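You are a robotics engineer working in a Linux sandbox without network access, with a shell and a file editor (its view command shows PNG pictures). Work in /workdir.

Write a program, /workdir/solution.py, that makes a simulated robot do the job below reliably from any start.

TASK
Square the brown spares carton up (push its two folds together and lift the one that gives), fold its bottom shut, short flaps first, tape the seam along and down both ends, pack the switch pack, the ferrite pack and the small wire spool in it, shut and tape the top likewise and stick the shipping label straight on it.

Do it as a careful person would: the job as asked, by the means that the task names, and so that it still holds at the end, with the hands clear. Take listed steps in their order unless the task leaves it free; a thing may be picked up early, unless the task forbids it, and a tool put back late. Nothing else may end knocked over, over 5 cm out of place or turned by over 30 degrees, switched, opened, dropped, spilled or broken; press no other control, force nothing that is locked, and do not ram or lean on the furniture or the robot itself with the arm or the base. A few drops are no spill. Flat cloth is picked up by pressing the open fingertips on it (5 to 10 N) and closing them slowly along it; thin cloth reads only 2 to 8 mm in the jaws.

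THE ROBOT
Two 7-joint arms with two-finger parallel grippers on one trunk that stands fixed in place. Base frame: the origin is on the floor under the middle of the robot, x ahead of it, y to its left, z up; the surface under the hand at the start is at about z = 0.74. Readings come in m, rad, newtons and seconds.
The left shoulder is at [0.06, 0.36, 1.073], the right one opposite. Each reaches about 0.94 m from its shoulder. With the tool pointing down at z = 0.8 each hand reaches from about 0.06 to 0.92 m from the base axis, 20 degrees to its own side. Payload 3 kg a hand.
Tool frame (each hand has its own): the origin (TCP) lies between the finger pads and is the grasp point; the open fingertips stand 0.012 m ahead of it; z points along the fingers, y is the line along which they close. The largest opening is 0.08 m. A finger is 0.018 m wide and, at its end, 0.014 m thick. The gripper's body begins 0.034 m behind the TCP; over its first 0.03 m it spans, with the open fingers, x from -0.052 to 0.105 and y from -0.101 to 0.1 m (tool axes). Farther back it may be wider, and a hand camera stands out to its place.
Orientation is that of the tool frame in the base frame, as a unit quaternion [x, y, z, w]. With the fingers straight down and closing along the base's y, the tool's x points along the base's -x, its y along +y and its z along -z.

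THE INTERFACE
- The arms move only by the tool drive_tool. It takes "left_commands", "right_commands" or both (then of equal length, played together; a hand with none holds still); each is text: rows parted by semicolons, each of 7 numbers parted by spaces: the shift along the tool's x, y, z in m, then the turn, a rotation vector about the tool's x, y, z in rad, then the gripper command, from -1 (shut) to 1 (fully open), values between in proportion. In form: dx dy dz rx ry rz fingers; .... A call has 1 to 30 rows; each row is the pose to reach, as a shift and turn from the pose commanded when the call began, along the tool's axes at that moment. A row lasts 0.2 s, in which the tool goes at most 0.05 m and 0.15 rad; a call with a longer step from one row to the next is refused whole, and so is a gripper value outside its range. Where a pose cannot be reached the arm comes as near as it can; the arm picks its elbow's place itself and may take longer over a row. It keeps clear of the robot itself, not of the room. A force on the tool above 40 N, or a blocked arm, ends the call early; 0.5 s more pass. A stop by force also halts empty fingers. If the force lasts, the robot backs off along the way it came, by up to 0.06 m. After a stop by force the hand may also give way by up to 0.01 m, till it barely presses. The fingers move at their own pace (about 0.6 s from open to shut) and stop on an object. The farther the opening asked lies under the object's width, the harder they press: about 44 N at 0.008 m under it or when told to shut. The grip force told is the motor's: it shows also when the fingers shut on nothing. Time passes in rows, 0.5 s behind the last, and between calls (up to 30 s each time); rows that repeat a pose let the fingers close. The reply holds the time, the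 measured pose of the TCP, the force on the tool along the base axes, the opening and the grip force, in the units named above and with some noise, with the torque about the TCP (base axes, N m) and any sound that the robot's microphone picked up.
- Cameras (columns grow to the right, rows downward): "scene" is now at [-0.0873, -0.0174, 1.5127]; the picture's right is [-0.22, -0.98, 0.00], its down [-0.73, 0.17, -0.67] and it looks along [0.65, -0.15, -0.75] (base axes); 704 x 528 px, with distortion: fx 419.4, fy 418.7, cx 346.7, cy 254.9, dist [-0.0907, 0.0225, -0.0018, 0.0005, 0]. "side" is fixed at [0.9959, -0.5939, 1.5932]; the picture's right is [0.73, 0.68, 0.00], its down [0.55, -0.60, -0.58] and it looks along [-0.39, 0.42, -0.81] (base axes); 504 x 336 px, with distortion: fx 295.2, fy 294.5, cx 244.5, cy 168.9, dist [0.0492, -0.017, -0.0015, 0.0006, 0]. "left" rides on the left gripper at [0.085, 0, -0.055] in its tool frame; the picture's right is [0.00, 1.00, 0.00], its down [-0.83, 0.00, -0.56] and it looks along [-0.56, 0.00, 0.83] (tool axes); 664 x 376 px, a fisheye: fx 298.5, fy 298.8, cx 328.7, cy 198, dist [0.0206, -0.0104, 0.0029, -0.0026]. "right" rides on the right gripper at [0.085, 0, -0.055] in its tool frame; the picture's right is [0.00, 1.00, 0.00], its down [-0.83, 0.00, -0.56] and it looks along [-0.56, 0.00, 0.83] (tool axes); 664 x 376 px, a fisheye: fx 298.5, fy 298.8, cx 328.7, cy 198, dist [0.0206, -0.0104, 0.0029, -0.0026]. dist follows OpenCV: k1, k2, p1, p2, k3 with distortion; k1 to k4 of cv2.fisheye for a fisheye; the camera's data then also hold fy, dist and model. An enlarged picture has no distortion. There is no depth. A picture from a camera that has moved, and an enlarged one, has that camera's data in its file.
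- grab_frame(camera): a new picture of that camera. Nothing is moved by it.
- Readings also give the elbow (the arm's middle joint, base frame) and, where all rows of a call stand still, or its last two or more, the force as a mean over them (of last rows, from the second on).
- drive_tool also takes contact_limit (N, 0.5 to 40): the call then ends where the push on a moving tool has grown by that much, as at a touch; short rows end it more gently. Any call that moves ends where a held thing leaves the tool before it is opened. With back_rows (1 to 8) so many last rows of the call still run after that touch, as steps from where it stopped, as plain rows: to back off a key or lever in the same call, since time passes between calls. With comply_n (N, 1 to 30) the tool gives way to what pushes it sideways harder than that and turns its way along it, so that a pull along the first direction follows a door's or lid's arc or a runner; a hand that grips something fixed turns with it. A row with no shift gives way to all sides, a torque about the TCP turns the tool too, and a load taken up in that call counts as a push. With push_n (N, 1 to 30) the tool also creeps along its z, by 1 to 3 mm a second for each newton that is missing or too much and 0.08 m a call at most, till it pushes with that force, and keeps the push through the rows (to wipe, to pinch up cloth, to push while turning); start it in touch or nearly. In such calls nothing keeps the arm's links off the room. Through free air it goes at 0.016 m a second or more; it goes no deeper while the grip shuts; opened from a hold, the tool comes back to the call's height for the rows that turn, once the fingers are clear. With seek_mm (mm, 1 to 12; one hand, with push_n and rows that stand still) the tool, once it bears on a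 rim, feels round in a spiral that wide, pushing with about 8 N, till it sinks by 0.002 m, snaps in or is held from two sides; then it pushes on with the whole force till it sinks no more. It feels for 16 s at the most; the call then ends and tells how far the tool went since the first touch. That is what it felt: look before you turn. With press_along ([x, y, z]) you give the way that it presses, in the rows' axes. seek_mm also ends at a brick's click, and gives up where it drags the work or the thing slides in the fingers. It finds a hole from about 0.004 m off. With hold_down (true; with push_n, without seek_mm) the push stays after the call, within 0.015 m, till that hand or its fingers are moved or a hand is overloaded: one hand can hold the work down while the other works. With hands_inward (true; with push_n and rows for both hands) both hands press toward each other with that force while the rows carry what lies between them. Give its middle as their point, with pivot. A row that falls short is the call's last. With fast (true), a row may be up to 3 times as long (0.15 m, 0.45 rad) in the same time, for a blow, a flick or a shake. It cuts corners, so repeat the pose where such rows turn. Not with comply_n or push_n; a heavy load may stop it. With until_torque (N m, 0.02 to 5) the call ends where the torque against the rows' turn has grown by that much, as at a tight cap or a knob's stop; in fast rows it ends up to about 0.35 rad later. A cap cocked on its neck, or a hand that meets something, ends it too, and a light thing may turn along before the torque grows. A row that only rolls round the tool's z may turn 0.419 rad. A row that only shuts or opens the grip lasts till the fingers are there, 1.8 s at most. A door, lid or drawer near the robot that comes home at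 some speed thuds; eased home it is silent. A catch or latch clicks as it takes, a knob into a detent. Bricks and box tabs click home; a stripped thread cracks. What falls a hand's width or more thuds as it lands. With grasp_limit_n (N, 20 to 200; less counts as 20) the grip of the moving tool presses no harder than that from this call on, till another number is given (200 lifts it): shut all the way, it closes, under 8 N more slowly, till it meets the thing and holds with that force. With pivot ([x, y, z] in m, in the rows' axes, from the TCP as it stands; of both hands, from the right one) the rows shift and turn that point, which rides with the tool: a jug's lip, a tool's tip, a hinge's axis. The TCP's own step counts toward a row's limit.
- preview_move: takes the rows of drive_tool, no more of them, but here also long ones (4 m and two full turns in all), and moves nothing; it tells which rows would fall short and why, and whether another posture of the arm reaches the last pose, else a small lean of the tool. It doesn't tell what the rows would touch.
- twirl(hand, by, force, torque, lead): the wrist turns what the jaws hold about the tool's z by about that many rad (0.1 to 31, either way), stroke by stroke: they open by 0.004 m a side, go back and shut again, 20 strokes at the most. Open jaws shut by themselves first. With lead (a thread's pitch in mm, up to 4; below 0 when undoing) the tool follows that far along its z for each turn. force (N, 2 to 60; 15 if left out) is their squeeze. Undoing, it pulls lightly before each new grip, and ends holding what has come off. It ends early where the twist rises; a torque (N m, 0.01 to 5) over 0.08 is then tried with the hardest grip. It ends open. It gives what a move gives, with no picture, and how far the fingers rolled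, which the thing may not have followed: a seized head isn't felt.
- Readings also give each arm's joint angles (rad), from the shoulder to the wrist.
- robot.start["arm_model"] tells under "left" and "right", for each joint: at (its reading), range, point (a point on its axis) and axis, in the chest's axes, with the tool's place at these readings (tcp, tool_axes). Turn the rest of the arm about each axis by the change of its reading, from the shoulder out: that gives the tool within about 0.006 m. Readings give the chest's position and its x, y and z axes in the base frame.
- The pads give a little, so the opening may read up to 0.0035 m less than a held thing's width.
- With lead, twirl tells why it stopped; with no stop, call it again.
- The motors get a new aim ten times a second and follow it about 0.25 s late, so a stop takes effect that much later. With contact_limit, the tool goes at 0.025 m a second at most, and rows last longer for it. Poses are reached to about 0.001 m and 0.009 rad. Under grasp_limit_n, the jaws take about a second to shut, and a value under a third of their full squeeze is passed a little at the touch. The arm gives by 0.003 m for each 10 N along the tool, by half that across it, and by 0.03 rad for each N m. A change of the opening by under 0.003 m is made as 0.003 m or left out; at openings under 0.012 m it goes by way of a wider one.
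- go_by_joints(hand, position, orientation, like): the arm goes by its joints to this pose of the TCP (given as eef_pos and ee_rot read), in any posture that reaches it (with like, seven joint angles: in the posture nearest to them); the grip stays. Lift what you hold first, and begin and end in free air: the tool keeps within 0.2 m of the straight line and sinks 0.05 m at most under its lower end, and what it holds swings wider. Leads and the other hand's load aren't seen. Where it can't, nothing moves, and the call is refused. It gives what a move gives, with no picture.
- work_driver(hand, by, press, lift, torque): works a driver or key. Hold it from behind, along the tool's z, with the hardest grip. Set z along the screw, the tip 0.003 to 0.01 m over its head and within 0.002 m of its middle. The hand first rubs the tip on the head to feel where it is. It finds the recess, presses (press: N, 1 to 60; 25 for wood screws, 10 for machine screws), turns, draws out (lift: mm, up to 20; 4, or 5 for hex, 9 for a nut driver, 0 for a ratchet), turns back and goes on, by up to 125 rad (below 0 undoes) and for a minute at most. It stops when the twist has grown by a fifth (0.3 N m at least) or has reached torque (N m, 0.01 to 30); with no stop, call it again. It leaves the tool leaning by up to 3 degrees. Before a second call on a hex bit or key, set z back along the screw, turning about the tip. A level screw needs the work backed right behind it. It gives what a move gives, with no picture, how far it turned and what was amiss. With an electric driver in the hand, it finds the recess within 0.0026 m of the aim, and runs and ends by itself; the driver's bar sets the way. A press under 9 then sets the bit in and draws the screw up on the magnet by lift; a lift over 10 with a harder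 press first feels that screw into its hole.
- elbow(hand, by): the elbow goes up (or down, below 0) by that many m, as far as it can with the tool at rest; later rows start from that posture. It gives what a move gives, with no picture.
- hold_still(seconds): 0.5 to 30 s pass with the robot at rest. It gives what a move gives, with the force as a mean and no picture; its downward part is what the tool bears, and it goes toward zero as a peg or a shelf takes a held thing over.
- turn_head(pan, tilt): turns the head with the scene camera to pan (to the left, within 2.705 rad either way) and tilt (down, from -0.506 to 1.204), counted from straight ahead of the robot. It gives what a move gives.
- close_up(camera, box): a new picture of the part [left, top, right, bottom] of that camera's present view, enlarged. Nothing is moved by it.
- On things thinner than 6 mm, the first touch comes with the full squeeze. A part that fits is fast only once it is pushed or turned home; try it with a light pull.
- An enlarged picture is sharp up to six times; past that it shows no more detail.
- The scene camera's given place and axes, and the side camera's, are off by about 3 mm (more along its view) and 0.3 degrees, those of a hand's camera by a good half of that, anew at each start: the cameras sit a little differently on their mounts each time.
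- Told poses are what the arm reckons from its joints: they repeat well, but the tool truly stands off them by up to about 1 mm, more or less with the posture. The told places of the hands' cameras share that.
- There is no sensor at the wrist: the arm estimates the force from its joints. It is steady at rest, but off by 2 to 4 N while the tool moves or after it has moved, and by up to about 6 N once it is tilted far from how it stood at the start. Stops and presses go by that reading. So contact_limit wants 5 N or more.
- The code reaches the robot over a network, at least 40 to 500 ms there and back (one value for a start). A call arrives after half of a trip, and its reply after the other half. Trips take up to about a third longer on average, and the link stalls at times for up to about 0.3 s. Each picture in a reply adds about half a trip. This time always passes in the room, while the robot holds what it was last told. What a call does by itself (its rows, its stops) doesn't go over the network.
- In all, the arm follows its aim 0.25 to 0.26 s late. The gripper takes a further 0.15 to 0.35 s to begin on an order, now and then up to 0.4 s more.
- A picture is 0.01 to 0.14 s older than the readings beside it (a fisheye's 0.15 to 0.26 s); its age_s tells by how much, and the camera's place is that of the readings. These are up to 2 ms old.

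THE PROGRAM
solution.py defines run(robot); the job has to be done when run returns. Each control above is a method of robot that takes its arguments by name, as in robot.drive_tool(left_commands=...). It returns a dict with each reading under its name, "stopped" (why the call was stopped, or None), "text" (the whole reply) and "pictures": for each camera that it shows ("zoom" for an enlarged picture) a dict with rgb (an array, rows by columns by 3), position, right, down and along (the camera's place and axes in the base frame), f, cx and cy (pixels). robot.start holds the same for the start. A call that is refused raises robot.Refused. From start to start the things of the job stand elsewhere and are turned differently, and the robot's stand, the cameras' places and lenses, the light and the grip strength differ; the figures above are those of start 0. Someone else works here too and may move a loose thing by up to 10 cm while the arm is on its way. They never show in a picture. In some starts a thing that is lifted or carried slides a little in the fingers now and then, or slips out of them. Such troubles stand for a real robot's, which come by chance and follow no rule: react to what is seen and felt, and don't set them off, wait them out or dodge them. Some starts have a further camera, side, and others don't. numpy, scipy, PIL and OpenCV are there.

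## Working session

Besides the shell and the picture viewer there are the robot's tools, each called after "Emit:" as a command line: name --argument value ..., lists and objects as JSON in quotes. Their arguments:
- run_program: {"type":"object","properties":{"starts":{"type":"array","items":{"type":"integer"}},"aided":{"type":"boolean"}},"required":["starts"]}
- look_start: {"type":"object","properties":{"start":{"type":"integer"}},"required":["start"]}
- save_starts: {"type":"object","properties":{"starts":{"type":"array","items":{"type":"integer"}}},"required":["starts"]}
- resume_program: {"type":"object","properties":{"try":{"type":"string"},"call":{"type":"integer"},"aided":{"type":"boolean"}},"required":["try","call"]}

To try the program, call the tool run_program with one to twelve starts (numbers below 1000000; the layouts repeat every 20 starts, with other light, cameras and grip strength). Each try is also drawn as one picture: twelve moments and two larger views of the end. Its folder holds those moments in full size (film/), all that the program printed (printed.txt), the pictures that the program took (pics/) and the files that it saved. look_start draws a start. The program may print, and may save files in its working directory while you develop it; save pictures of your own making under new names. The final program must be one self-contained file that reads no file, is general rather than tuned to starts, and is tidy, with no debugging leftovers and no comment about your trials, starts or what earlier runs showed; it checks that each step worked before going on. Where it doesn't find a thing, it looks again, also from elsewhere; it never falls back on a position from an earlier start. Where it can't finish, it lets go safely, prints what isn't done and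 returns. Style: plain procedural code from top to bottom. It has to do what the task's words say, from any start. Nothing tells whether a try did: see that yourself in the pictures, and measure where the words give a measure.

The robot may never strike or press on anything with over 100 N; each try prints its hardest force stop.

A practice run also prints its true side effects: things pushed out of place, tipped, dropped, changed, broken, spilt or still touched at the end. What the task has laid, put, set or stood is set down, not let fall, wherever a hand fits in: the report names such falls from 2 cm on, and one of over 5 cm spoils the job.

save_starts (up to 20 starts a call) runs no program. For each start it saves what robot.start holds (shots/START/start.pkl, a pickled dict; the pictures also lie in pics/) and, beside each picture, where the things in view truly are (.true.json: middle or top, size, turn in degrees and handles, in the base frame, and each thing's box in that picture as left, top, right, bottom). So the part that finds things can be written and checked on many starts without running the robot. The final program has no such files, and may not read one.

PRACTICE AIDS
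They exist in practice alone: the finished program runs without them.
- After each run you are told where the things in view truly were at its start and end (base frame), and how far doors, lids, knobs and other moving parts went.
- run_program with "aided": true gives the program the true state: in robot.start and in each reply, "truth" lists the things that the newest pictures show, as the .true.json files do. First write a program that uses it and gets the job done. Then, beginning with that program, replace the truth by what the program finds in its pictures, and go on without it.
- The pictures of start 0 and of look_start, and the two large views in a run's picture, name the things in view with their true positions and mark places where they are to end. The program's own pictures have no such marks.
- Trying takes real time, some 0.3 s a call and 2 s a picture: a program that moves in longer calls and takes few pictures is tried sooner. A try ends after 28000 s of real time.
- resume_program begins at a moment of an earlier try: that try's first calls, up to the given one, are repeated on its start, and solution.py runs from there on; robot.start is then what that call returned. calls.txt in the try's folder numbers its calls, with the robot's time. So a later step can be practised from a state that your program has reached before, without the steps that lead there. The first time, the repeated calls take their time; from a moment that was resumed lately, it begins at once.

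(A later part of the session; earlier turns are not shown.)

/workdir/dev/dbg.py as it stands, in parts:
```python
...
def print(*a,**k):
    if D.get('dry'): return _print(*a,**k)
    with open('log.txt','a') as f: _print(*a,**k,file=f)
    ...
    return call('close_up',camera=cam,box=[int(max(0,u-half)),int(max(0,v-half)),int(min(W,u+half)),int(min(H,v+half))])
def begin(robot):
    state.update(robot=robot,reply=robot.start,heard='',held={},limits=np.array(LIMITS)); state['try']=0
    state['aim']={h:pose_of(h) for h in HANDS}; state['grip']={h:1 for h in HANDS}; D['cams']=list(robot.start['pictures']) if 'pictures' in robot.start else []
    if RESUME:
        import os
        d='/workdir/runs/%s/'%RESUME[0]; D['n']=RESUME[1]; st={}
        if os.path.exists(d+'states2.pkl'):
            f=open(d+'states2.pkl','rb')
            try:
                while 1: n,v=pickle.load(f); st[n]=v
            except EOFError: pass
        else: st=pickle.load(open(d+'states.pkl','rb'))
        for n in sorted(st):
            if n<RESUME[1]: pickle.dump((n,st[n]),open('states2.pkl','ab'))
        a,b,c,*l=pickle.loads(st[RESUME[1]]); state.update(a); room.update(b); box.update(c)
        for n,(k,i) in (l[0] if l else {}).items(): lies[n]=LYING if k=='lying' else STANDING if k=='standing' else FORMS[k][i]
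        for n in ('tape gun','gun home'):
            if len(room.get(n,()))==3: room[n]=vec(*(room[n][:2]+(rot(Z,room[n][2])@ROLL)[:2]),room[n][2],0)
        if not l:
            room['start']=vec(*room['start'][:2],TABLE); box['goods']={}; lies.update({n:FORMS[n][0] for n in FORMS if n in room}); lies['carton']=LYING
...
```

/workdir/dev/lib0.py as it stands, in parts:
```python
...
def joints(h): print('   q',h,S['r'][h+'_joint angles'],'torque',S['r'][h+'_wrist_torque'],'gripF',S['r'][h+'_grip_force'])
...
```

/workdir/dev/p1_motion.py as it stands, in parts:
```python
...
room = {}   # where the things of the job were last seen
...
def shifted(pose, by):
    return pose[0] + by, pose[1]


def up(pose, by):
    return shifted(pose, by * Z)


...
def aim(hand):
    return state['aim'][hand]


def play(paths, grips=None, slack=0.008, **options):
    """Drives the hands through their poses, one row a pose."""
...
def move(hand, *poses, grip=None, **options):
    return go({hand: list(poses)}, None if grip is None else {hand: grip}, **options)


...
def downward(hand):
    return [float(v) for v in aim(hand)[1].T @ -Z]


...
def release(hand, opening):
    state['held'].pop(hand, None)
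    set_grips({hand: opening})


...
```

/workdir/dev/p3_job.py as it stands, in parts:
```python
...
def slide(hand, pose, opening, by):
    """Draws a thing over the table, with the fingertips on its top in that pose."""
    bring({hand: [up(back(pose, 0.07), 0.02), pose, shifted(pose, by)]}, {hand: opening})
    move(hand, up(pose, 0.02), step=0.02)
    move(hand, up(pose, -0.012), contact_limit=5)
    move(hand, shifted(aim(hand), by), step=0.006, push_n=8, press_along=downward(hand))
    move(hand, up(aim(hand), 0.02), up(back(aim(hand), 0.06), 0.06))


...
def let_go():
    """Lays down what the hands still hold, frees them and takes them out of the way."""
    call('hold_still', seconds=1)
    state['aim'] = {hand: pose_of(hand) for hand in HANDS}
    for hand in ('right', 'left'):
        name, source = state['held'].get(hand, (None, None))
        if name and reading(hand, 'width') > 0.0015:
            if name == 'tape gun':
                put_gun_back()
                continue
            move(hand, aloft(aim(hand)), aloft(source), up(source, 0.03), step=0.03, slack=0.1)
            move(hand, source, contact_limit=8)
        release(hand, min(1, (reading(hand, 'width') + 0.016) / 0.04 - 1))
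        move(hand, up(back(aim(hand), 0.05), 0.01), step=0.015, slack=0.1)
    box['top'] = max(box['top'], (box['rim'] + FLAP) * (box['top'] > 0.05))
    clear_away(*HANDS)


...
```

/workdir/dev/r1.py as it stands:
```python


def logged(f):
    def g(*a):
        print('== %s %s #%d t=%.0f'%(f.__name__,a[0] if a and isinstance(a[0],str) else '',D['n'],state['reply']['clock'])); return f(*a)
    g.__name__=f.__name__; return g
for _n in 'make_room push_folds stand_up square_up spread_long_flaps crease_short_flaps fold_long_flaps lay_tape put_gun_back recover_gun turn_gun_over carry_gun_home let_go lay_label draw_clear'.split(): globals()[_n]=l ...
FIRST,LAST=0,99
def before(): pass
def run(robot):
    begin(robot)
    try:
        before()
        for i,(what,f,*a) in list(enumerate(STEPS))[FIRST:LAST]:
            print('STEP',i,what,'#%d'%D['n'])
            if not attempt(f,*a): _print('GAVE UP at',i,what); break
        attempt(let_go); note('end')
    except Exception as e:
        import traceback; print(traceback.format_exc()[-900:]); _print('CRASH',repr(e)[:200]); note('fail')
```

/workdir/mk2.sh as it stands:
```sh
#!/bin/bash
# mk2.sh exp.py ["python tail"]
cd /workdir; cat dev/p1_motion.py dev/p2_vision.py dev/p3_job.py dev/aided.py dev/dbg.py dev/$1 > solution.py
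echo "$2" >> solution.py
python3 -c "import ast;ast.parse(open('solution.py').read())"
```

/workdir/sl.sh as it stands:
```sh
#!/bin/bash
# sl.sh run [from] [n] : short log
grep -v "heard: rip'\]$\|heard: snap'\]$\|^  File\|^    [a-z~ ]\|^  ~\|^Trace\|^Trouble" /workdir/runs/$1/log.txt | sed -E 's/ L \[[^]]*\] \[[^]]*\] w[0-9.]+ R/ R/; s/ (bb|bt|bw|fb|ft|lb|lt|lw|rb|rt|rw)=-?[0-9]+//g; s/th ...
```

Emit:
resume_program --try "074_start51" --call 102 --aided true

```text
start 51: the program ran to its end; ended at 796 s after 281 calls; force stops 0; side effects: none; picture: runs/077_start51/film.png
truly, at the start (base frame, m): brown spares carton middle [0.528, -0.167, 0.742], turned -94.0 degrees; switch pack middle [0.397, 0.037, 0.757], turned 50.0 degrees; brown spares carton inside top [0.489, -0.164, 0.818], turned -94.0 degrees; ferrite pack middle [0.52, 0.053, 0.756], turned 156.0 degrees; small wire spool middle [0.491, 0.179, 0.756], turned 55.0 degrees; shipping label middle [0.639, 0.168, 0.815], turned -82.0 degrees; label feeder middle [0.671, 0.172, 0.777], turned -82.0 degrees; brown spares carton back wall middle [0.517, -0.316, 0.751], turned to 178.0 degrees (shut 90.0, open 0.0); brown spares carton back top flap middle [0.601, -0.322, 0.751], turned to 0.0 degrees (shut 90.0, open 0.0); brown spares carton right wall middle [0.515, -0.351, 0.744], turned to 2.0 degrees (shut 90.0, open 0.0); brown spares carton right top flap middle [0.594, -0.357, 0.744], turned to -0.0 degrees (shut 90.0, open 0.0); brown spares carton back bottom flap middle [0.434, -0.31, 0.751], turned to 0.0 degrees (shut 90.0, open 0.0); brown spares carton right bottom flap middle [0.435, -0.345, 0.744], turned to -0.0 degrees (shut 90.0, open 0.0); brown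 spares carton front top flap middle [0.612, -0.173, 0.742], turned to 0.0 degrees (shut 90.0, open 0.0); brown spares carton left wall middle [0.531, -0.132, 0.748], turned to 2.0 degrees (shut 90.0, open 0.0); brown spares carton left top flap middle [0.61, -0.137, 0.748], turned to 0.0 degrees (shut 90.0, open 0.0)
truly, at the end (base frame, m): brown spares carton middle [0.566, -0.213, 0.861], turned 46.0 degrees; switch pack middle [0.397, 0.037, 0.757], turned 50.0 degrees; brown spares carton inside top [0.511, -0.159, 0.901], turned 46.0 degrees; ferrite pack middle [0.52, 0.053, 0.756], turned 156.0 degrees; small wire spool middle [0.491, 0.179, 0.756], turned 55.0 degrees; shipping label middle [0.639, 0.168, 0.815], turned -82.0 degrees
truly, parts that move: brown spares carton back wall turns from 90 (shut) to 0 (open) degrees: 178 at the start, 92.5 to 178 on the way, 92.5 at the end; brown spares carton back top flap turns from 90 (shut) to 0 (open) degrees: 0 at the start, 0 to 3.2 on the way, 1.7 at the end; brown spares carton right wall turns from 90 (shut) to 0 (open) degrees: 2 at the start, 2 to 87.5 on the way, 87.5 at the end; brown spares carton right top flap turns from 90 (shut) to 0 (open) degrees: -0 at the start, -0 to 0.7 on the way, 0.7 at the end; brown spares carton back bottom flap turns from 90 (shut) to 0 (open) degrees: 0 at the start, 0 to 90.3 on the way, 90.3 at the end; brown spares carton right bottom flap turns from 90 (shut) to 0 (open) degrees: -0 at the start, -0 to 90 on the way, 90 at the end; brown spares carton front top flap turns from 90 (shut) to 0 (open) degrees: 0 at the start, -0.5 to 2.7 on the way, -0.5 at the end; brown spares carton left wall turns from 90 (shut) to 0 (open) degrees: 2 at the start, 2 to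 87.5 on the way, 87.5 at the end
TROUBLE the tape gun was not found #262
TROUBLE the tape gun was not found #292
TROUBLE the tape gun was not found #322
TROUBLE the tape gun was not found #352
TROUBLE the tape gun was not found #382
GAVE UP 0.6
```

```bash
cd /workdir; ./sl.sh 077_start51 1 140 200
```

```text
== lay_tape #102 t=197
 see#106 tape gun/0 r q0.90 (0.613 -0.605) -11 0 ERR -0.1 1.7 0.7 0.0 [t1:0.44 t2:0.21]
 see#108 tape gun/0 r q0.89 (0.613 -0.605) -11 0 ERR -0.2 1.6 0.6 0.0 [t1:0.33 t2:0.12]
 #114 handle 13.5 -0.0078 grip 20
#116 gun upright t=224 R [ 0.7016 -0.1637 1.1198] [-1.8 2.8 -5.1] w0.0220 GUN ([0.718, -0.162, 1.085], 127.0, 98, [[0.71, -0.179, 1.178]])
 #119 roll -0.041 -0.0010 4.2 
 #120 roll -0.041 -0.0025 3.5 
 #121 roll -0.041 -0.0040 3.2 
 #122 roll -0.041 -0.0055 5.0 heard: rip
 #123 roll -0.028 -0.0055 4.3 
 #124 roll -0.028 -0.0070 4.8 heard: rip
 #125 roll -0.010 -0.0070 5.7 
 #126 roll -0.010 -0.0085 6.2 heard: rip
 #128 pressed 0.0155 [1.2 5.4 5.2]
 >>#129 ['heard: rip, rip']
 >>#133 ['heard: rip, rip, rip, rip']
#135 along 0.0008 t=261 R [ 0.39 -0.2772 1.0752] [-0.8 2.8 4.4] w0.0245 ([0.558, -0.304, 0.861], 19.0, 90)
 #138 roll -0.010 -0.0010 1.6 
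 #139 roll -0.010 -0.0025 2.1 
 #140 roll -0.010 -0.0040 3.4 
 #141 roll -0.010 -0.0055 5.1 heard: rip
 #142 roll -0.026 -0.0055 6.1 
 #143 roll -0.026 -0.0070 6.6 
 #144 roll -0.026 -0.0085 6.2 
 #145 roll -0.036 -0.0100 4.9 heard: rip
 #146 cut 46 
 #147 cut 42 heard: snap
#149 taped t=282 R [ 0.3142 -0.303 1.0196] [-0.3 6. -4.2] w0.0234 ([0.558, -0.303, 0.861], 19.0, 90)
 #150 handle 13.5 -0.0078 grip 20
== put_gun_back #150 t=282
 see#158 tape gun/0 r q0.91 (0.616 -0.604) -11 0 ERR -0.9 1.3 0.4 0.0 [t1:0.44 t3:0.29]
 plan? tape_is_whole 0.17 
 see#165 standing/0 lrs q0.81 (0.538 -0.230) 19 87 90 90 89 90 ERR 1.4 0.6 -0.3 -0.1 0.0 0.0 -1.4 -0.3 
 #165 tape 2 -0 -2 -1 -1 1 5 8 13 13 11 14 13 14 / 11 11 12 12 12 12 14 13 12 12 12 14 12 13
WHOLE True
DROP 0.1
 see#171 tape gun/0 r q0.91 (0.616 -0.604) -11 0 ERR -0.8 1.3 0.4 0.0 [t1:0.51 t2:0.32]
 see#173 tape gun/0 r q0.89 (0.617 -0.605) -11 0 ERR -0.2 0.6 0.2 0.0 [t1:0.42 t2:0.13]
 >>#179 ['heard: thud']
#181 gun dropped t=340 R [ 0.5556 -0.585 0.9795] [-1.3 3.2 0.8] w0.0399 GUN ([0.525, -0.703, 0.769], 47.0, 0, [[0.474, -0.783, 0.769]])
== let_go #181 t=340
 see#194 standing/0 lrs q0.85 (0.536 -0.232) 19 88 90 87 86 86 ERR -0.2 -1.3 -0.3 0.1 -0.3 -2.9 -3.9 -4.0 
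== recover_gun #194 t=359
 see#199 tape gun/0 s q0.64 (0.537 -0.658) 47 0 ERR -6.5 11.6 -0.3 0.0 [t2:0.51 t3:0.50]
 see#201 tape gun/0 s q0.70 (0.539 -0.656) 47 0 ERR -4.4 13.6 -0.3 0.0 [t2:0.42 t1:0.42]
 see#205 tape gun/0 sr q0.69 (0.542 -0.672) 47 0 ERR -1.4 -2.1 -0.4 0.0 [t1:0.52 t3:0.26]
== carry_gun_home #205 t=386
 plan? carry_gun_home 0.00 
 see#207 tape gun/0 r q0.89 (0.542 -0.669) 48 0 ERR -1.2 0.3 0.6 0.0 [t1:0.49 t3:0.27]
 see#209 tape gun/0 r q0.86 (0.543 -0.669) 48 0 ERR -0.6 0.6 0.6 0.0 [t1:0.44 t2:0.14]
== put_gun_back #214 t=416
 see#220 tape gun/0 r q0.94 (0.616 -0.603) -10 0 ERR -1.1 1.5 0.7 0.0 [t1:0.49 t3:0.34]
#221 gun end t=425 R [ 0.5442 -0.6169 0.8801] [ 0.6 2.6 -1. ] w0.0441 GUN ([0.579, -0.606, 0.769], -11.0, 0, [[0.484, -0.606, 0.769]])
DROP 0.6
 see#225 tape gun/0 r q0.91 (0.616 -0.603) -10 0 ERR -0.6 1.4 0.7 0.0 [t1:0.48 t2:0.33]
 see#227 tape gun/0 r q0.85 (0.617 -0.603) -10 0 ERR -0.3 1.0 0.6 0.0 [t1:0.41 t2:0.19]
 >>#233 ['heard: thud']
#235 gun dropped t=449 R [ 0.6164 -0.4305 1.0754] [-0.1 4.6 -1.2] w0.0399 GUN ([0.658, -0.191, 0.789], -103.0, 90, [[0.679, -0.1, 0.772]])
== let_go #235 t=449
 see#248 standing/0 lrs q0.81 (0.514 -0.159) 46 88 90 87 85 83 ERR 0.6 -1.9 -0.0 0.4 -0.3 -3.0 -5.5 -7.0 [s0:0.09]
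== recover_gun #248 t=469
 see#253 tape gun/1 s q0.34 (0.637 -0.753) 130 -3 [t0:0.24 t3:0.30]
 see#255 tape gun/1 s q0.37 (0.637 -0.753) 130 -3 [t0:0.25 t3:0.31]
 see#259 tape gun/1 sr q0.44 (0.726 -0.963) 146 -15 [t0:0.28 t3:0.36]
 find:661 < recover_gun:1211 < step:1691
#263 TROUBLE the tape gun was not found t=513 R [ 0.3997 -0.6 1.1499] [ 0.6 0.3 -0.6] w0.0801 GUN None
== let_go #263 t=513
 see#278 standing/0 lrs q0.79 (0.513 -0.159) 46 88 89 86 80 83 ERR 0.3 -1.2 0.0 0.7 -1.0 -3.6 -10.2 -7.4 
== recover_gun #278 t=536
 see#283 tape gun/0 s q0.30 (0.636 -0.759) -34 0 [t1:0.32 t3:0.30]
 see#285 tape gun/0 s q0.28 (0.635 -0.759) -23 0 [t1:0.30 t3:0.28]
 see#289 tape gun/3 sr q0.54 (0.653 -0.229) -107 4 [t1:0.37 t0:0.25]
 find:661 < recover_gun:1211 < step:1691
#293 TROUBLE the tape gun was not found t=584 R [ 0.3997 -0.6004 1.1497] [-1.4 2.6 0.4] w0.0801 GUN None
== let_go #293 t=584
 see#308 standing/0 lrs q0.80 (0.514 -0.159) 46 88 88 87 80 83 ERR 0.5 -1.7 0.0 0.7 -1.5 -3.2 -10.3 -7.2 
== recover_gun #308 t=608
 see#313 tape gun/0 s q0.26 (0.635 -0.760) -24 0 [t3:0.34 t1:0.33]
 see#315 tape gun/0 s q0.27 (0.635 -0.759) -25 0 [t3:0.34 t1:0.29]
 see#319 tape gun/1 sr q0.43 (0.726 -0.963) 146 -15 [t3:0.36 t0:0.24]
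 find:661 < recover_gun:1211 < step:1691
#323 TROUBLE the tape gun was not found t=654 R [ 0.3999 -0.5997 1.1501] [0.5 2.2 2.7] w0.0801 GUN None
== let_go #323 t=654
 see#338 standing/0 lrs q0.79 (0.513 -0.159) 46 88 88 87 80 83 ERR 0.3 -1.2 0.2 0.7 -2.1 -3.3 -10.8 -7.3 
== recover_gun #338 t=677
 see#343 tape gun/0 s q0.30 (0.635 -0.759) -34 0 [t1:0.32 t3:0.24]
 see#345 tape gun/0 s q0.33 (0.636 -0.760) -36 0 [t3:0.36 t1:0.31]
 see#349 tape gun/1 sr q0.42 (0.727 -0.964) 146 -14 [t0:0.26 t3:0.35]
 find:661 < recover_gun:1211 < step:1691
#353 TROUBLE the tape gun was not found t=724 R [ 0.4 -0.5999 1.1498] [-0.3 4. -0.9] w0.0801 GUN None
== let_go #353 t=724
 see#368 standing/0 lrs q0.80 (0.513 -0.159) 46 88 88 86 80 83 ERR 0.0 -1.6 0.1 0.7 -2.1 -3.6 -10.1 -7.5 
== recover_gun #368 t=750
 see#373 tape gun/0 s q0.29 (0.636 -0.760) -33 0 [t2:0.32 t1:0.30]
 see#375 tape gun/0 s q0.38 (0.723 -0.960) -105 0 [t1:0.33 t3:0.25]
 see#379 tape gun/1 sr q0.47 (0.725 -0.965) 144 -15 [t3:0.45 t0:0.23]
 find:661 < recover_gun:1211 < step:1691
#383 TROUBLE the tape gun was not found t=796 R [ 0.4001 -0.5999 1.1498] [0.7 3. 0. ] w0.0801 GUN None
```

View /workdir/runs/077_start51/film.png

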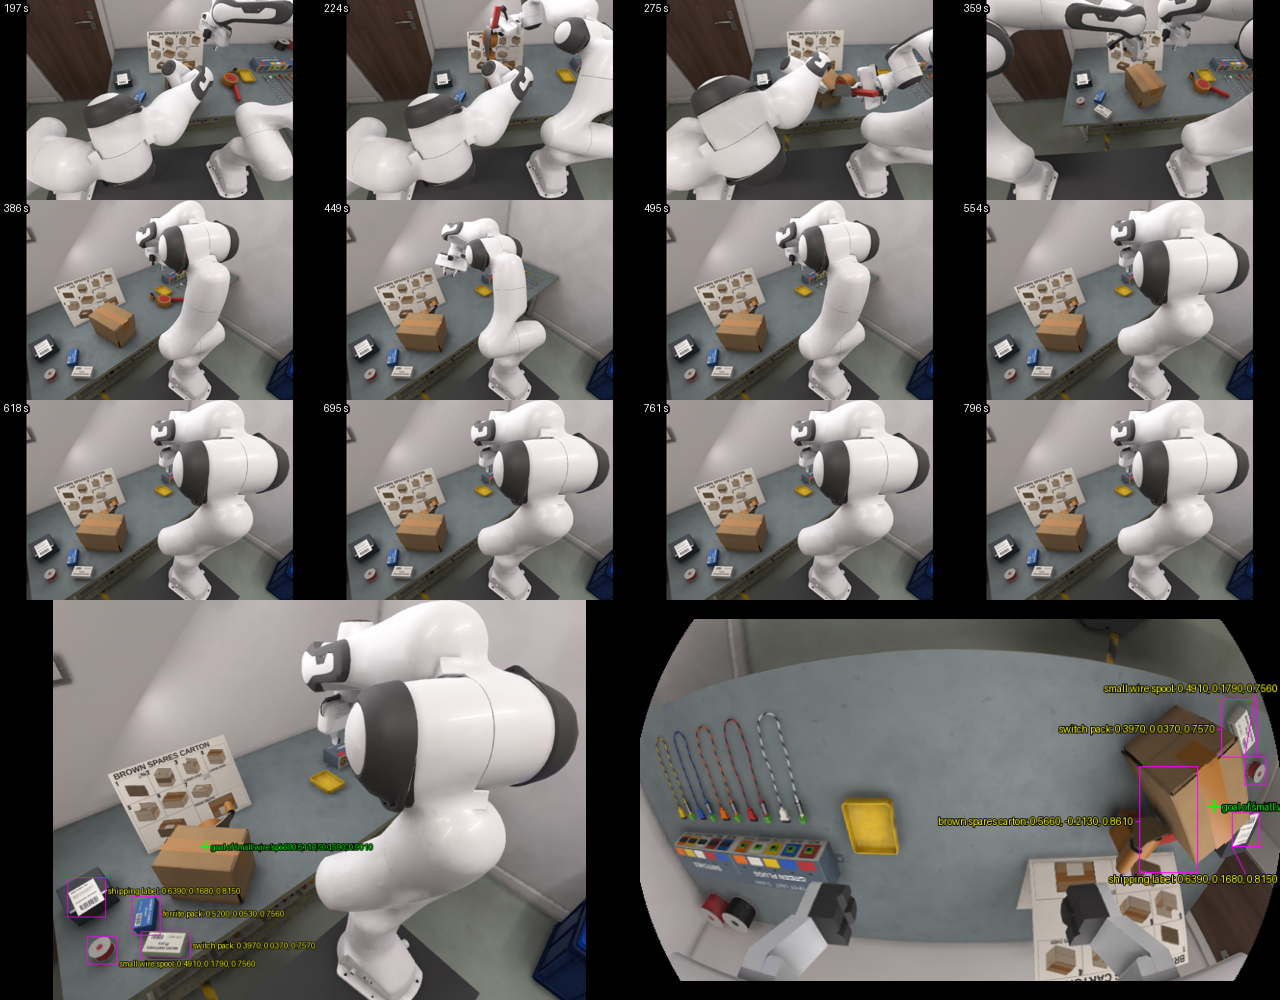

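```bash
cd /workdir; for s in 42 43 45 50; do echo "--- $s"; grep -n -A7 "left the tool" runs/074_start$s/log.txt | grep "TROUBLE\|tape gun\|GUN\|left the" | cut -c1-260 | sed -E 's/ (bb|bt|bw|fb|ft|lb|lt|lw|rb|rt|rw)=-?[0-9]+//g' | head -6; done; grep -l "left the tool" runs/07[0-4]*/log.txt; for s in 41 44 47 49 53 55; do echo "-- $s"; grep "TROUBLE" runs/074_start$s/log.txt | cut -c1-200; done
```

```text
--- 42
47:   >>#122 ['heard: thud', 'stopped in row 11 (right hand): the held thing left the tool; the commanded pose is now the measured one']
49:#123 TROUBLE a move ended early (stopped in row 11 (right hand): the held thing left the tool; the commanded pose is now the measured one) t=252 L [ 0.5636 -0.1682  0.9237] [-0.4 -0.1  9.7] w0.0798 R [ 0.6447 -0.4445  1.0411] [-0.7  1.6 -0.6] w0.0000 ([0.61
50:Trouble: a move ended early (stopped in row 11 (right hand): the held thing left the tool; the commanded pose is now the measured one).
53-  see#133 tape gun/1 s q0.75 (0.703 -0.368) -32  [t2:0.74 t0:0.41]
54-  see#135 tape gun/1 s q0.75 (0.710 -0.365) -33  [t2:0.71 t0:0.50]
57-  see#139 tape gun/1 r q0.89 (0.709 -0.374) -34 ERR -4.6 1.2 -0.8 [t3:0.52 t2:0.38]
--- 43
50:   >>#133 ['heard: thud', 'stopped in row 8 (right hand): the held thing left the tool; the commanded pose is now the measured one']
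52:#134 TROUBLE a move ended early (stopped in row 8 (right hand): the held thing left the tool; the commanded pose is now the measured one) t=276 L [ 0.4635 -0.2856  0.9236] [-0.9  0.4  7.7] w0.0796 R [ 0.5393 -0.4722  1.0538] [-0.2  1.2 -0.7] w0.0000 ([0.53,
53:Trouble: a move ended early (stopped in row 8 (right hand): the held thing left the tool; the commanded pose is now the measured one).
56-  see#144 tape gun/0 s q0.96 (0.567 -0.524) -3 ERR 4.7 4.5 0.2 [t0:0.29 t2:0.25]
57-  see#148 tape gun/0 r q0.90 (0.561 -0.531) -2 ERR -0.9 -3.1 0.7 [t1:0.47 t2:0.28]
58-  see#150 tape gun/0 r q0.71 (0.562 -0.530) -2 ERR -0.1 -2.4 0.8 [t2:0.64 t3:0.45]
--- 45
42:   >>#109 ['heard: thud', 'stopped in row 12 (right hand): the held thing left the tool; the commanded pose is now the measured one']
44:#110 TROUBLE a move ended early (stopped in row 12 (right hand): the held thing left the tool; the commanded pose is now the measured one) t=218 L [ 0.5689 -0.2677  0.9235] [-0.7 -0.6  9.8] w0.0799 R [ 0.6357 -0.4295  1.1211] [-3.4  2.5 -2.1] w0.0000 ([0.61
45:Trouble: a move ended early (stopped in row 12 (right hand): the held thing left the tool; the commanded pose is now the measured one).
48-  see#120 tape gun/3 s q0.54 (0.616 -0.427) 152 ERR 67.4 -26.6 -21.6 [t2:0.47 t0:0.36]
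49-  see#122 tape gun/3 s q0.65 (0.623 -0.415) 162 ERR 73.8 -15.2 -12.0 [t2:0.56 t0:0.32]
50-  see#126 tape gun/3 sr q0.48 (0.545 -0.396) -10 ERR -4.2 4.1 -3.8 [t1:0.32 t0:0.15]
--- 50
72:   >>#140 ['heard: thud', 'stopped in row 7 (right hand): the held thing left the tool; the commanded pose is now the measured one']
74:#141 TROUBLE a move ended early (stopped in row 7 (right hand): the held thing left the tool; the commanded pose is now the measured one) t=264 L [ 0.5914 -0.1569  0.9238] [-0.4  1.4 19. ] w0.0800 R [ 0.6334 -0.4441  1.0844] [-1.9  0.9 -0.8] w0.0000 ([0.63,
75:Trouble: a move ended early (stopped in row 7 (right hand): the held thing left the tool; the commanded pose is now the measured one).
78-  see#151 tape gun/0 s q0.45 (0.923 -0.320) 8  [t3:0.51 t2:0.48]
79-  see#153 tape gun/1 s q0.74 (0.790 -0.601) -176  [t3:0.60 t2:0.53]
runs/074_start42/log.txt
runs/074_start43/log.txt
runs/074_start45/log.txt
runs/074_start49/log.txt
runs/074_start50/log.txt
runs/074_start53/log.txt
runs/074_start59/log.txt
-- 41
#253 TROUBLE the ferrite pack does not go down into the carton t=507 L [ 0.4798 -0.2867  0.8579] [-2.2  1.2 -2.4] w0.0517 R [ 0.4001 -0.6004  1.1499] [-0.1  0.7  0.5] w0.0798 ([0.584, -0.378, 0.813], 
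-- 44
-- 47
-- 49
#262 TROUBLE a move ended early (stopped in row 13 (right hand): the held thing left the tool; the commanded pose is now the measured one) t=566 L [0.4001 0.6002 1.15  ] [-0.7  0.6 -0.1] w0.0800 R [0.
-- 53
#248 TROUBLE a move ended early (stopped in row 13 (left hand): the held thing left the tool; the commanded pose is now the measured one) t=451 L [0.5794 0.115  0.9469] [-0.8  2.3  0.8] w0.0391 R [ 0.
-- 55
```

```bash
cd /workdir; python3 - <<'E'
import re
p='dev/p3_job.py'; s=open(p).read()
s=s.replace("""            move(hand, source, contact_limit=8)
        release(""","""            move(hand, source, contact_limit=8)
        elif name in ('tape gun', 'handle'):
            room['tape gun'] = np.r_[aim(hand)[0][:2], room['tape gun'][2:]]
        release(""")
open(p,'w').write(s)
p='dev/dbg.py'; s=open(p).read()
s=s.replace("""def begin(robot):
""","""def begin(robot):
    global RESUME
    if isinstance(RESUME,list):
        def off(c):
            for l in open('/workdir/runs/%s/joints.txt'%c[0]):
                n,_,t,a,b=eval(l)
                if n==c[1]: return abs(t-robot.start['clock'])*0.01+abs(np.array(a+b)-np.r_[robot.start['left_joint angles'],robot.start['right_joint angles']]).sum()
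            return 99
        RESUME=min(RESUME,key=off); print('RESUME',RESUME)
""")
open(p,'w').write(s)
E
ls runs/074_start42/ | head -20; grep -c . runs/074_start42/joints.txt
./mk2.sh r1.py "RESUME=[('074_start42',122),('074_start45',109),('074_start50',140),('074_start43',133)];FIRST=2;LAST=3
def before(): let_go()"
```

```text
calls.txt
film
film.png
joints.txt
log.txt
looks.pkl
pics
printed.txt
solution.py
states2.pkl
192
```

Emit:
resume_program --try "074_start42" --call 122 --aided true

```text
start 42: the program ran to its end; ended at 623 s after 149 calls; force stops 1, the hardest at 40 N; side effects: none; picture: runs/078_start42/film.png
truly, at the start (base frame, m): brown spares carton middle [0.657, -0.102, 0.742], turned -90.0 degrees; switch pack middle [0.578, 0.098, 0.757], turned -85.0 degrees; brown spares carton inside top [0.618, -0.102, 0.818], turned -90.0 degrees; ferrite pack middle [0.686, 0.108, 0.756], turned 153.0 degrees; small wire spool middle [0.577, 0.198, 0.756], turned 100.0 degrees; shipping label middle [0.791, 0.18, 0.815], turned -90.0 degrees; brown spares carton back bottom flap middle [0.573, -0.251, 0.751], turned to 0.0 degrees (shut 90.0, open 0.0); brown spares carton right bottom flap middle [0.577, -0.287, 0.744], turned to -0.0 degrees (shut 90.0, open 0.0); brown spares carton back wall middle [0.657, -0.252, 0.751], turned to 178.0 degrees (shut 90.0, open 0.0); brown spares carton right wall middle [0.657, -0.287, 0.744], turned to 2.0 degrees (shut 90.0, open 0.0); brown spares carton back top flap middle [0.741, -0.252, 0.751], turned to 0.0 degrees (shut 90.0, open 0.0); brown spares carton right top flap middle [0.737, -0.287, 0.744], turned to -0.0 degrees (shut 90.0, open 0.0); brown spares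 carton front bottom flap middle [0.573, -0.102, 0.742], turned to 0.0 degrees (shut 90.0, open 0.0); brown spares carton left bottom flap middle [0.577, -0.066, 0.748], turned to 0.0 degrees (shut 90.0, open 0.0); brown spares carton left wall middle [0.657, -0.067, 0.748], turned to 2.0 degrees (shut 90.0, open 0.0); brown spares carton front top flap middle [0.741, -0.102, 0.742], turned to 0.0 degrees (shut 90.0, open 0.0)
truly, at the end (base frame, m): brown spares carton middle [0.607, -0.222, 0.861], turned 5.0 degrees; switch pack middle [0.578, 0.098, 0.757], turned -85.0 degrees; brown spares carton inside top [0.601, -0.146, 0.901], turned 5.0 degrees; ferrite pack middle [0.686, 0.108, 0.756], turned 153.0 degrees; small wire spool middle [0.577, 0.198, 0.756], turned 100.0 degrees; shipping label middle [0.791, 0.18, 0.815], turned -90.0 degrees
truly, parts that move: brown spares carton back bottom flap turns from 90 (shut) to 0 (open) degrees: 0 at the start, -103.5 to 90.3 on the way, 90.3 at the end; brown spares carton right bottom flap turns from 90 (shut) to 0 (open) degrees: -0 at the start, -0 to 90 on the way, 89.9 at the end; brown spares carton back wall turns from 90 (shut) to 0 (open) degrees: 178 at the start, 45 to 178 on the way, 91.7 at the end; brown spares carton right wall turns from 90 (shut) to 0 (open) degrees: 2 at the start, 2 to 135 on the way, 88.3 at the end; brown spares carton back top flap turns from 90 (shut) to 0 (open) degrees: 0 at the start, -0.7 to 5.7 on the way, 1.4 at the end; brown spares carton right top flap turns from 90 (shut) to 0 (open) degrees: -0 at the start, -0 to 1 on the way, 1 at the end; brown spares carton front bottom flap turns from 90 (shut) to 0 (open) degrees: 0 at the start, -103.6 to 90.3 on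 the way, 90.2 at the end; brown spares carton left bottom flap turns from 90 (shut) to 0 (open) degrees: 0 at the start, 0 to 90 on the way, 89.9 at the end
```

```bash
cd /workdir; ./sl.sh 078_start42 1 140 220
```

```text
RESUME ('074_start42', 122)
== let_go #122 t=252
STEP 2 shutting and taping the bottom #131
 see#135 standing/0 lrs q0.89 (0.601 -0.154) 4 89 87 88 47 48 ERR -3.1 -2.9 0.2 0.1 -0.5 -0.2 -0.1 0.7 [s0:0.69 s0:0.69]
== recover_gun #135 t=275
 see#140 tape gun/1 s q0.40 (0.751 -0.256) 28 4 [t3:0.36 t0:0.24]
 see#142 tape gun/1 s q0.53 (0.756 -0.255) 28 4 [t0:0.30 t2:0.25]
 see#146 tape gun/1 sr q0.61 (0.757 -0.267) 29 2 ERR 0.0 -2.6 -0.4 2.2 [t0:0.25 t3:0.24]
== draw_clear tape gun #146 t=304
 plan? draw_clear 0.83 
 plan? draw_clear 1.30 
 plan? draw_clear 102.00 
 plan? draw_clear 0.19 
 >>#149 ['stopped in row 3 (right hand): the force on the tool passed its limit at 40 N ; ']
 see#154 tape gun/1 s q0.59 (0.754 -0.314) 26 3 [t2:0.59 t1:0.58]
 see#156 tape gun/1 s q0.60 (0.757 -0.319) 26 3 [t1:0.57 t0:0.32]
 see#160 tape gun/1 sr q0.75 (0.757 -0.330) 27 2 ERR -1.2 -2.8 0.1 2.4 [t1:0.74 t0:0.25]
== turn_gun_over #160 t=357
 plan? turn_gun_over 0.13 
 see#164 tape gun/1 r q0.84 (0.756 -0.329) 26 2 ERR -2.1 -2.1 -0.6 1.8 [t0:0.35 t3:0.11]
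 see#166 tape gun/1 r q0.83 (0.756 -0.330) 26 2 ERR -1.7 -2.2 -0.8 2.0 [t2:0.59 t0:0.28]
#172 gun hangs t=394 R [ 0.5934 -0.3839 1.1059] [ 0.9 0.2 -3.5] w0.0220 GUN ([0.633, -0.383, 0.968], 28.0, 105, [[0.604, -0.378, 1.058]])
#174 gun swung t=401 R [ 0.9269 -0.5238 1.0899] [ 2.1 -1.6 -3.5] w0.0220 GUN ([0.963, -0.502, 0.945], 7.0, 75, [[0.942, -0.522, 1.036]])
#177 gun laid t=410 R [ 0.5997 -0.5605 0.7726] [-0.7 -1.9 5.3] w0.0220 GUN ([0.751, -0.526, 0.771], 6.0, 3, [[0.66, -0.554, 0.767]])
 see#182 tape gun/0 s q0.84 (0.783 -0.500) 7 0 [t0:0.83 t3:0.56]
== fold_long_flaps #182 t=424
#187 left flap t=446 R [ 0.6528 -0.3208 1.027 ] [ 0. 0.7 -0.7] w0.0598 ([0.607, -0.222, 0.864], 4.0, 91)
#191 right flap t=457 R [ 0.6429 -0.1853 0.9246] [-1.1 4.4 6.7] w0.0637 ([0.607, -0.223, 0.861], 4.0, 90)
#196 taken over t=468 R [ 0.6464 -0.2368 1.0203] [-0.4 0.4 -2.1] w0.0637 ([0.607, -0.224, 0.861], 4.0, 90)
 see#199 standing/0 rs q0.72 (0.603 -0.147) 4 89 88 88 87 88 ERR -1.3 -0.0 -0.5 0.4 -1.7 -1.7 -2.6 -2.5 [s0:0.65]
== lay_tape #199 t=471
 plan take_gun 0.90 {'r': None}
 see#201 tape gun/0 r q0.88 (0.782 -0.511) 7 0 ERR -3.5 1.4 0.4 0.0 [t1:0.46 t2:0.09]
 see#203 tape gun/0 r q0.80 (0.784 -0.511) 7 0 ERR -2.1 1.4 0.3 0.0 [t1:0.40 t2:0.10]
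 #209 handle 4.9 -0.0126 grip 23
#211 gun upright t=498 R [ 0.7821 -0.128 1.1188] [-0.1 1.2 -6.1] w0.0220 GUN ([0.798, -0.136, 1.084], 180.0, 90, [[0.786, -0.138, 1.178]])
 #214 roll -0.041 -0.0010 0.5 
 #215 roll -0.041 -0.0025 2.7 
 #216 roll -0.041 -0.0040 3.7 
 #217 roll -0.041 -0.0055 3.7 heard: rip
 #218 roll -0.028 -0.0055 3.5 
 #219 roll -0.028 -0.0070 4.6 heard: rip
 #220 roll -0.010 -0.0070 4.4 heard: rip
 #222 pressed 0.0149 [1. 0.1 4.9]
 >>#223 ['heard: rip, rip']
 >>#227 ['heard: rip, rip, rip, rip']
#229 along 0.0037 t=538 R [ 0.4504 -0.1456 1.0788] [0.9 2. 6.4] w0.0239 ([0.607, -0.223, 0.861], 4.0, 90)
 #232 roll -0.010 -0.0010 0.3 
 #233 roll -0.010 -0.0025 0.3 
 #234 roll -0.010 -0.0040 1.7 
 #235 roll -0.010 -0.0055 2.9 
 #236 roll -0.010 -0.0070 4.7 heard: rip
 #237 roll -0.026 -0.0070 3.3 
 #238 roll -0.026 -0.0085 4.0 
 #239 roll -0.026 -0.0100 5.9 
 #240 roll -0.036 -0.0115 4.7 heard: rip
 #241 cut 46 
 #242 cut 42 heard: snap
#244 taped t=563 R [ 0.3712 -0.1496 1.0233] [-0.7 1.4 -6. ] w0.0234 ([0.607, -0.223, 0.861], 4.0, 90)
 #245 handle 5.0 -0.0114 grip 24
== put_gun_back #245 t=563
 see#253 tape gun/0 r q0.90 (0.786 -0.509) 8 0 ERR -2.8 1.2 0.9 0.0 [t1:0.45 t3:0.34]
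 plan? tape_is_whole 0.22 
 see#261 standing/0 lrs q0.89 (0.604 -0.146) 4 89 90 90 89 88 ERR 1.1 -0.3 -0.6 0.5 0.1 0.1 -1.0 -1.8 
 #261 tape 4 1 1 3 4 6 9 11 13 12 13 14 14 15 / 6 5 6 7 9 10 11 12 12 12 11 13 12 14
== let_go #261 t=600
#271 end t=622 R [ 0.3998 -0.6003 1.1499] [0.8 0.8 0.5] w0.0800 ([0.607, -0.222, 0.861], 5.0, 90) 
```

View /workdir/runs/078_start42/film.png

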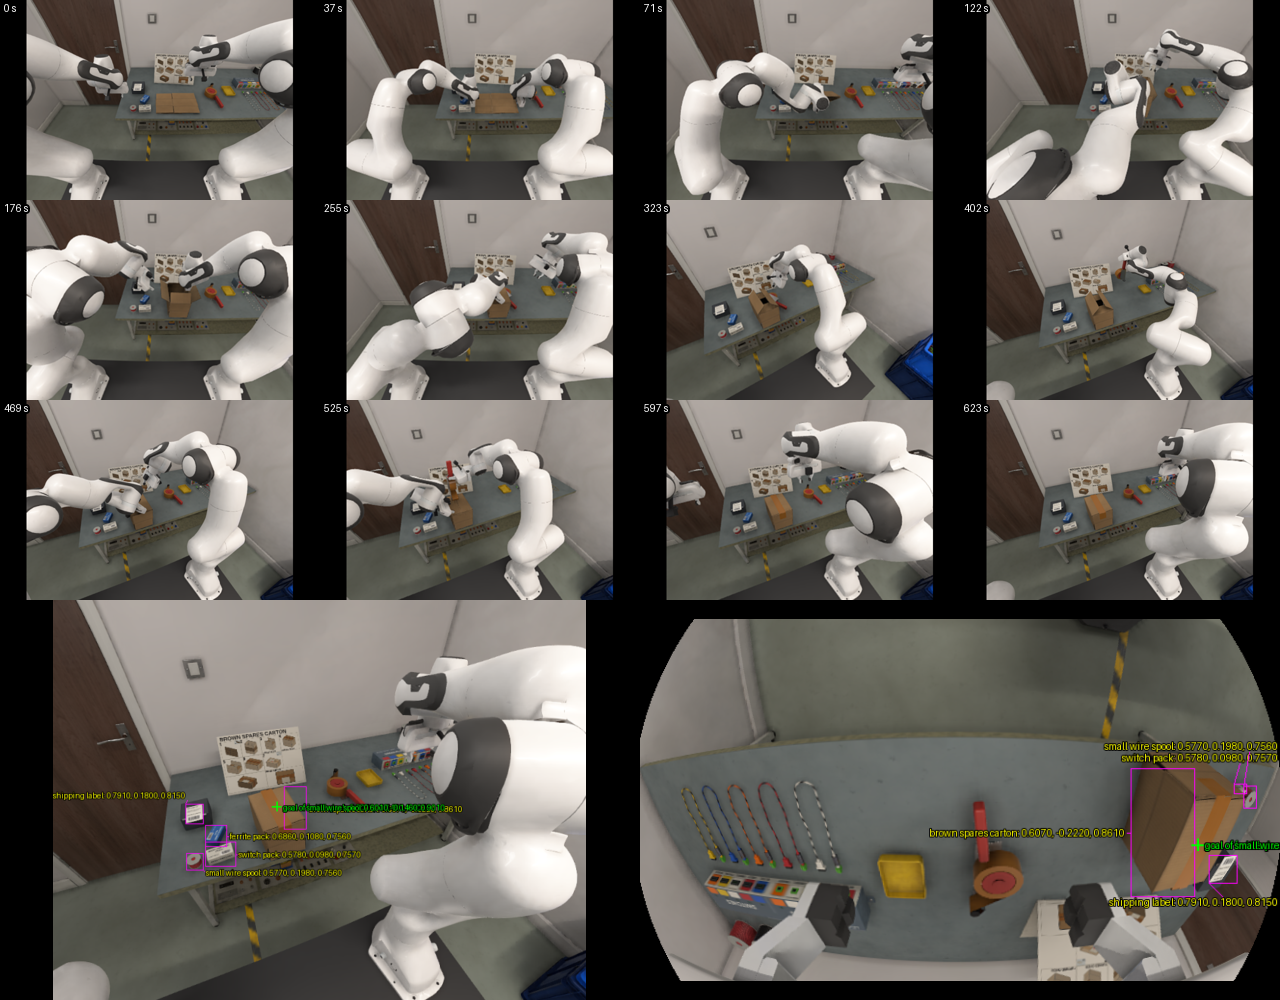

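```bash
cd /workdir; python3 - <<'E'
p='dev/p3_job.py'; s=open(p).read()
s=s.replace("""    move(hand, up(pose, -0.012), contact_limit=5)
    move(hand, shifted(aim(hand), by), step=0.006""","""    play({hand: [aim(hand)] * 14}, push_n=8, press_along=downward(hand))
    move(hand, shifted(aim(hand), by), step=0.006""")
open(p,'w').write(s)
E
./mk2.sh r1.py "RESUME=[('074_start42',122),('074_start45',109),('074_start50',140),('074_start43',133)];FIRST=2;LAST=3
def before(): let_go()"
```

```text
(no output)
```

Emit:
resume_program --try "074_start45" --call 109 --aided true

```text
start 45: the program ran to its end; ended at 588 s after 150 calls; force stops 3, the hardest at 67 N; side effects: none; picture: runs/079_start45/film.png
truly, at the start (base frame, m): brown spares carton middle [0.666, -0.215, 0.742], turned -94.0 degrees; switch pack middle [0.565, -0.005, 0.757], turned 84.0 degrees; brown spares carton inside top [0.627, -0.213, 0.818], turned -94.0 degrees; ferrite pack middle [0.702, 0.052, 0.756], turned 38.0 degrees; small wire spool middle [0.622, 0.174, 0.756], turned 89.0 degrees; shipping label middle [0.745, 0.19, 0.815], turned -91.0 degrees; brown spares carton back wall middle [0.657, -0.365, 0.751], turned to 178.0 degrees (shut 90.0, open 0.0); brown spares carton back bottom flap middle [0.573, -0.36, 0.751], turned to 0.0 degrees (shut 90.0, open 0.0); brown spares carton right wall middle [0.655, -0.4, 0.744], turned to 2.0 degrees (shut 90.0, open 0.0); brown spares carton right bottom flap middle [0.575, -0.395, 0.744], turned to -0.0 degrees (shut 90.0, open 0.0); brown spares carton back top flap middle [0.74, -0.37, 0.751], turned to 0.0 degrees (shut 90.0, open 0.0); brown spares carton front bottom flap middle [0.582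, -0.21, 0.742], turned to 0.0 degrees (shut 90.0, open 0.0); brown spares carton left wall middle [0.668, -0.18, 0.748], turned to 2.0 degrees (shut 90.0, open 0.0); brown spares carton left bottom flap middle [0.589, -0.175, 0.748], turned to 0.0 degrees (shut 90.0, open 0.0); brown spares carton right top flap middle [0.734, -0.405, 0.744], turned to -0.0 degrees (shut 90.0, open 0.0); brown spares carton front top flap middle [0.75, -0.221, 0.742], turned to 0.0 degrees (shut 90.0, open 0.0)
truly, at the end (base frame, m): brown spares carton middle [0.593, -0.319, 0.861], turned -5.0 degrees; switch pack middle [0.565, -0.005, 0.757], turned 84.0 degrees; brown spares carton inside top [0.599, -0.242, 0.901], turned -5.0 degrees; ferrite pack middle [0.702, 0.052, 0.756], turned 38.0 degrees; small wire spool middle [0.622, 0.174, 0.756], turned 89.0 degrees; shipping label middle [0.745, 0.19, 0.815], turned -91.0 degrees; brown spares carton front bottom flap middle [0.595, -0.291, 0.933], turned to 46.4 degrees (shut 90.0, open 0.0)
truly, parts that move: brown spares carton back wall turns from 90 (shut) to 0 (open) degrees: 178 at the start, 45 to 178 on the way, 91.2 at the end; brown spares carton back bottom flap turns from 90 (shut) to 0 (open) degrees: 0 at the start, -102.4 to 90.3 on the way, 47.2 at the end; brown spares carton right wall turns from 90 (shut) to 0 (open) degrees: 2 at the start, 2 to 135 on the way, 88.8 at the end; brown spares carton right bottom flap turns from 90 (shut) to 0 (open) degrees: -0 at the start, -0 to 90 on the way, 87.7 at the end; brown spares carton back top flap turns from 90 (shut) to 0 (open) degrees: 0 at the start, -1.2 to 4.3 on the way, 1.4 at the end; brown spares carton front bottom flap turns from 90 (shut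) to 0 (open) degrees: 0 at the start, -103.7 to 90.3 on the way, 46.4 at the end; brown spares carton left wall turns from 90 (shut) to 0 (open) degrees: 2 at the start, 2 to 135 on the way, 88.8 at the end; brown spares carton left bottom flap turns from 90 (shut) to 0 (open) degrees: 0 at the start, 0 to 90 on the way, 87.6 at the end
TROUBLE the tape gun was not found #136
TROUBLE the tape gun was not found #164
TROUBLE the tape gun was not found #192
TROUBLE the tape gun was not found #220
TROUBLE the tape gun was not found #248
GAVE UP at 2 shutting and taping the bottom
```

Emit:
resume_program --try "074_start50" --call 140 --aided true

```text
start 50: the program ran to its end; ended at 604 s after 143 calls; force stops 0; side effects: none; picture: runs/080_start50/film.png
truly, at the start (base frame, m): brown spares carton middle [0.666, -0.152, 0.742], turned -95.0 degrees; switch pack middle [0.546, 0.003, 0.757], turned 57.0 degrees; brown spares carton inside top [0.627, -0.149, 0.818], turned -95.0 degrees; ferrite pack middle [0.648, 0.058, 0.756], turned -79.0 degrees; small wire spool middle [0.649, 0.177, 0.756], turned 84.0 degrees; shipping label middle [0.776, 0.142, 0.815], turned -114.0 degrees; brown spares carton back wall middle [0.653, -0.301, 0.751], turned to 178.0 degrees (shut 90.0, open 0.0); brown spares carton back bottom flap middle [0.569, -0.294, 0.751], turned to 0.0 degrees (shut 90.0, open 0.0); brown spares carton back top flap middle [0.736, -0.309, 0.751], turned to 0.0 degrees (shut 90.0, open 0.0); brown spares carton front bottom flap middle [0.583, -0.144, 0.742], turned to 0.0 degrees (shut 90.0, open 0.0); brown spares carton left wall middle [0.67, -0.117, 0.748], turned to 2.0 degrees (shut 90.0, open 0.0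); brown spares carton left bottom flap middle [0.59, -0.11, 0.748], turned to 0.0 degrees (shut 90.0, open 0.0); brown spares carton front top flap middle [0.75, -0.16, 0.742], turned to 0.0 degrees (shut 90.0, open 0.0); brown spares carton left top flap middle [0.749, -0.125, 0.748], turned to 0.0 degrees (shut 90.0, open 0.0); red tape gun middle [0.75, -0.581, 0.769], turned -3.0 degrees; label feeder middle [0.806, 0.128, 0.777], turned -114.0 degrees
truly, at the end (base frame, m): brown spares carton middle [0.631, -0.301, 0.861], turned 2.0 degrees; switch pack middle [0.53, 0.017, 0.757], turned 42.0 degrees; brown spares carton inside top [0.628, -0.225, 0.901], turned 2.0 degrees; ferrite pack middle [0.648, 0.059, 0.756], turned -79.0 degrees; small wire spool middle [0.649, 0.177, 0.756], turned 84.0 degrees; shipping label middle [0.776, 0.142, 0.815], turned -114.0 degrees
truly, parts that move: brown spares carton back wall turns from 90 (shut) to 0 (open) degrees: 178 at the start, 45 to 178 on the way, 91.1 at the end; brown spares carton back bottom flap turns from 90 (shut) to 0 (open) degrees: 0 at the start, -103.1 to 90.3 on the way, 90.3 at the end; brown spares carton back top flap turns from 90 (shut) to 0 (open) degrees: 0 at the start, -0.7 to 4.9 on the way, 1.2 at the end; brown spares carton front bottom flap turns from 90 (shut) to 0 (open) degrees: 0 at the start, -102.9 to 90.3 on the way, 90.2 at the end; brown spares carton left wall turns from 90 (shut) to 0 (open) degrees: 2 at the start, 2 to 135 on the way, 88.9 at the end; brown spares carton left bottom flap turns from 90 (shut) to 0 (open) degrees: 0 at the start, 0 to 90 on the way, 90 at the end; brown spares carton front top flap turns from 90 (shut) to 0 (open) degrees: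 0 at the start, -2.9 to 2.7 on the way, 1.1 at the end; brown spares carton left top flap turns from 90 (shut) to 0 (open) degrees: 0 at the start, -2.2 to 0 on the way, -1.2 at the end
```

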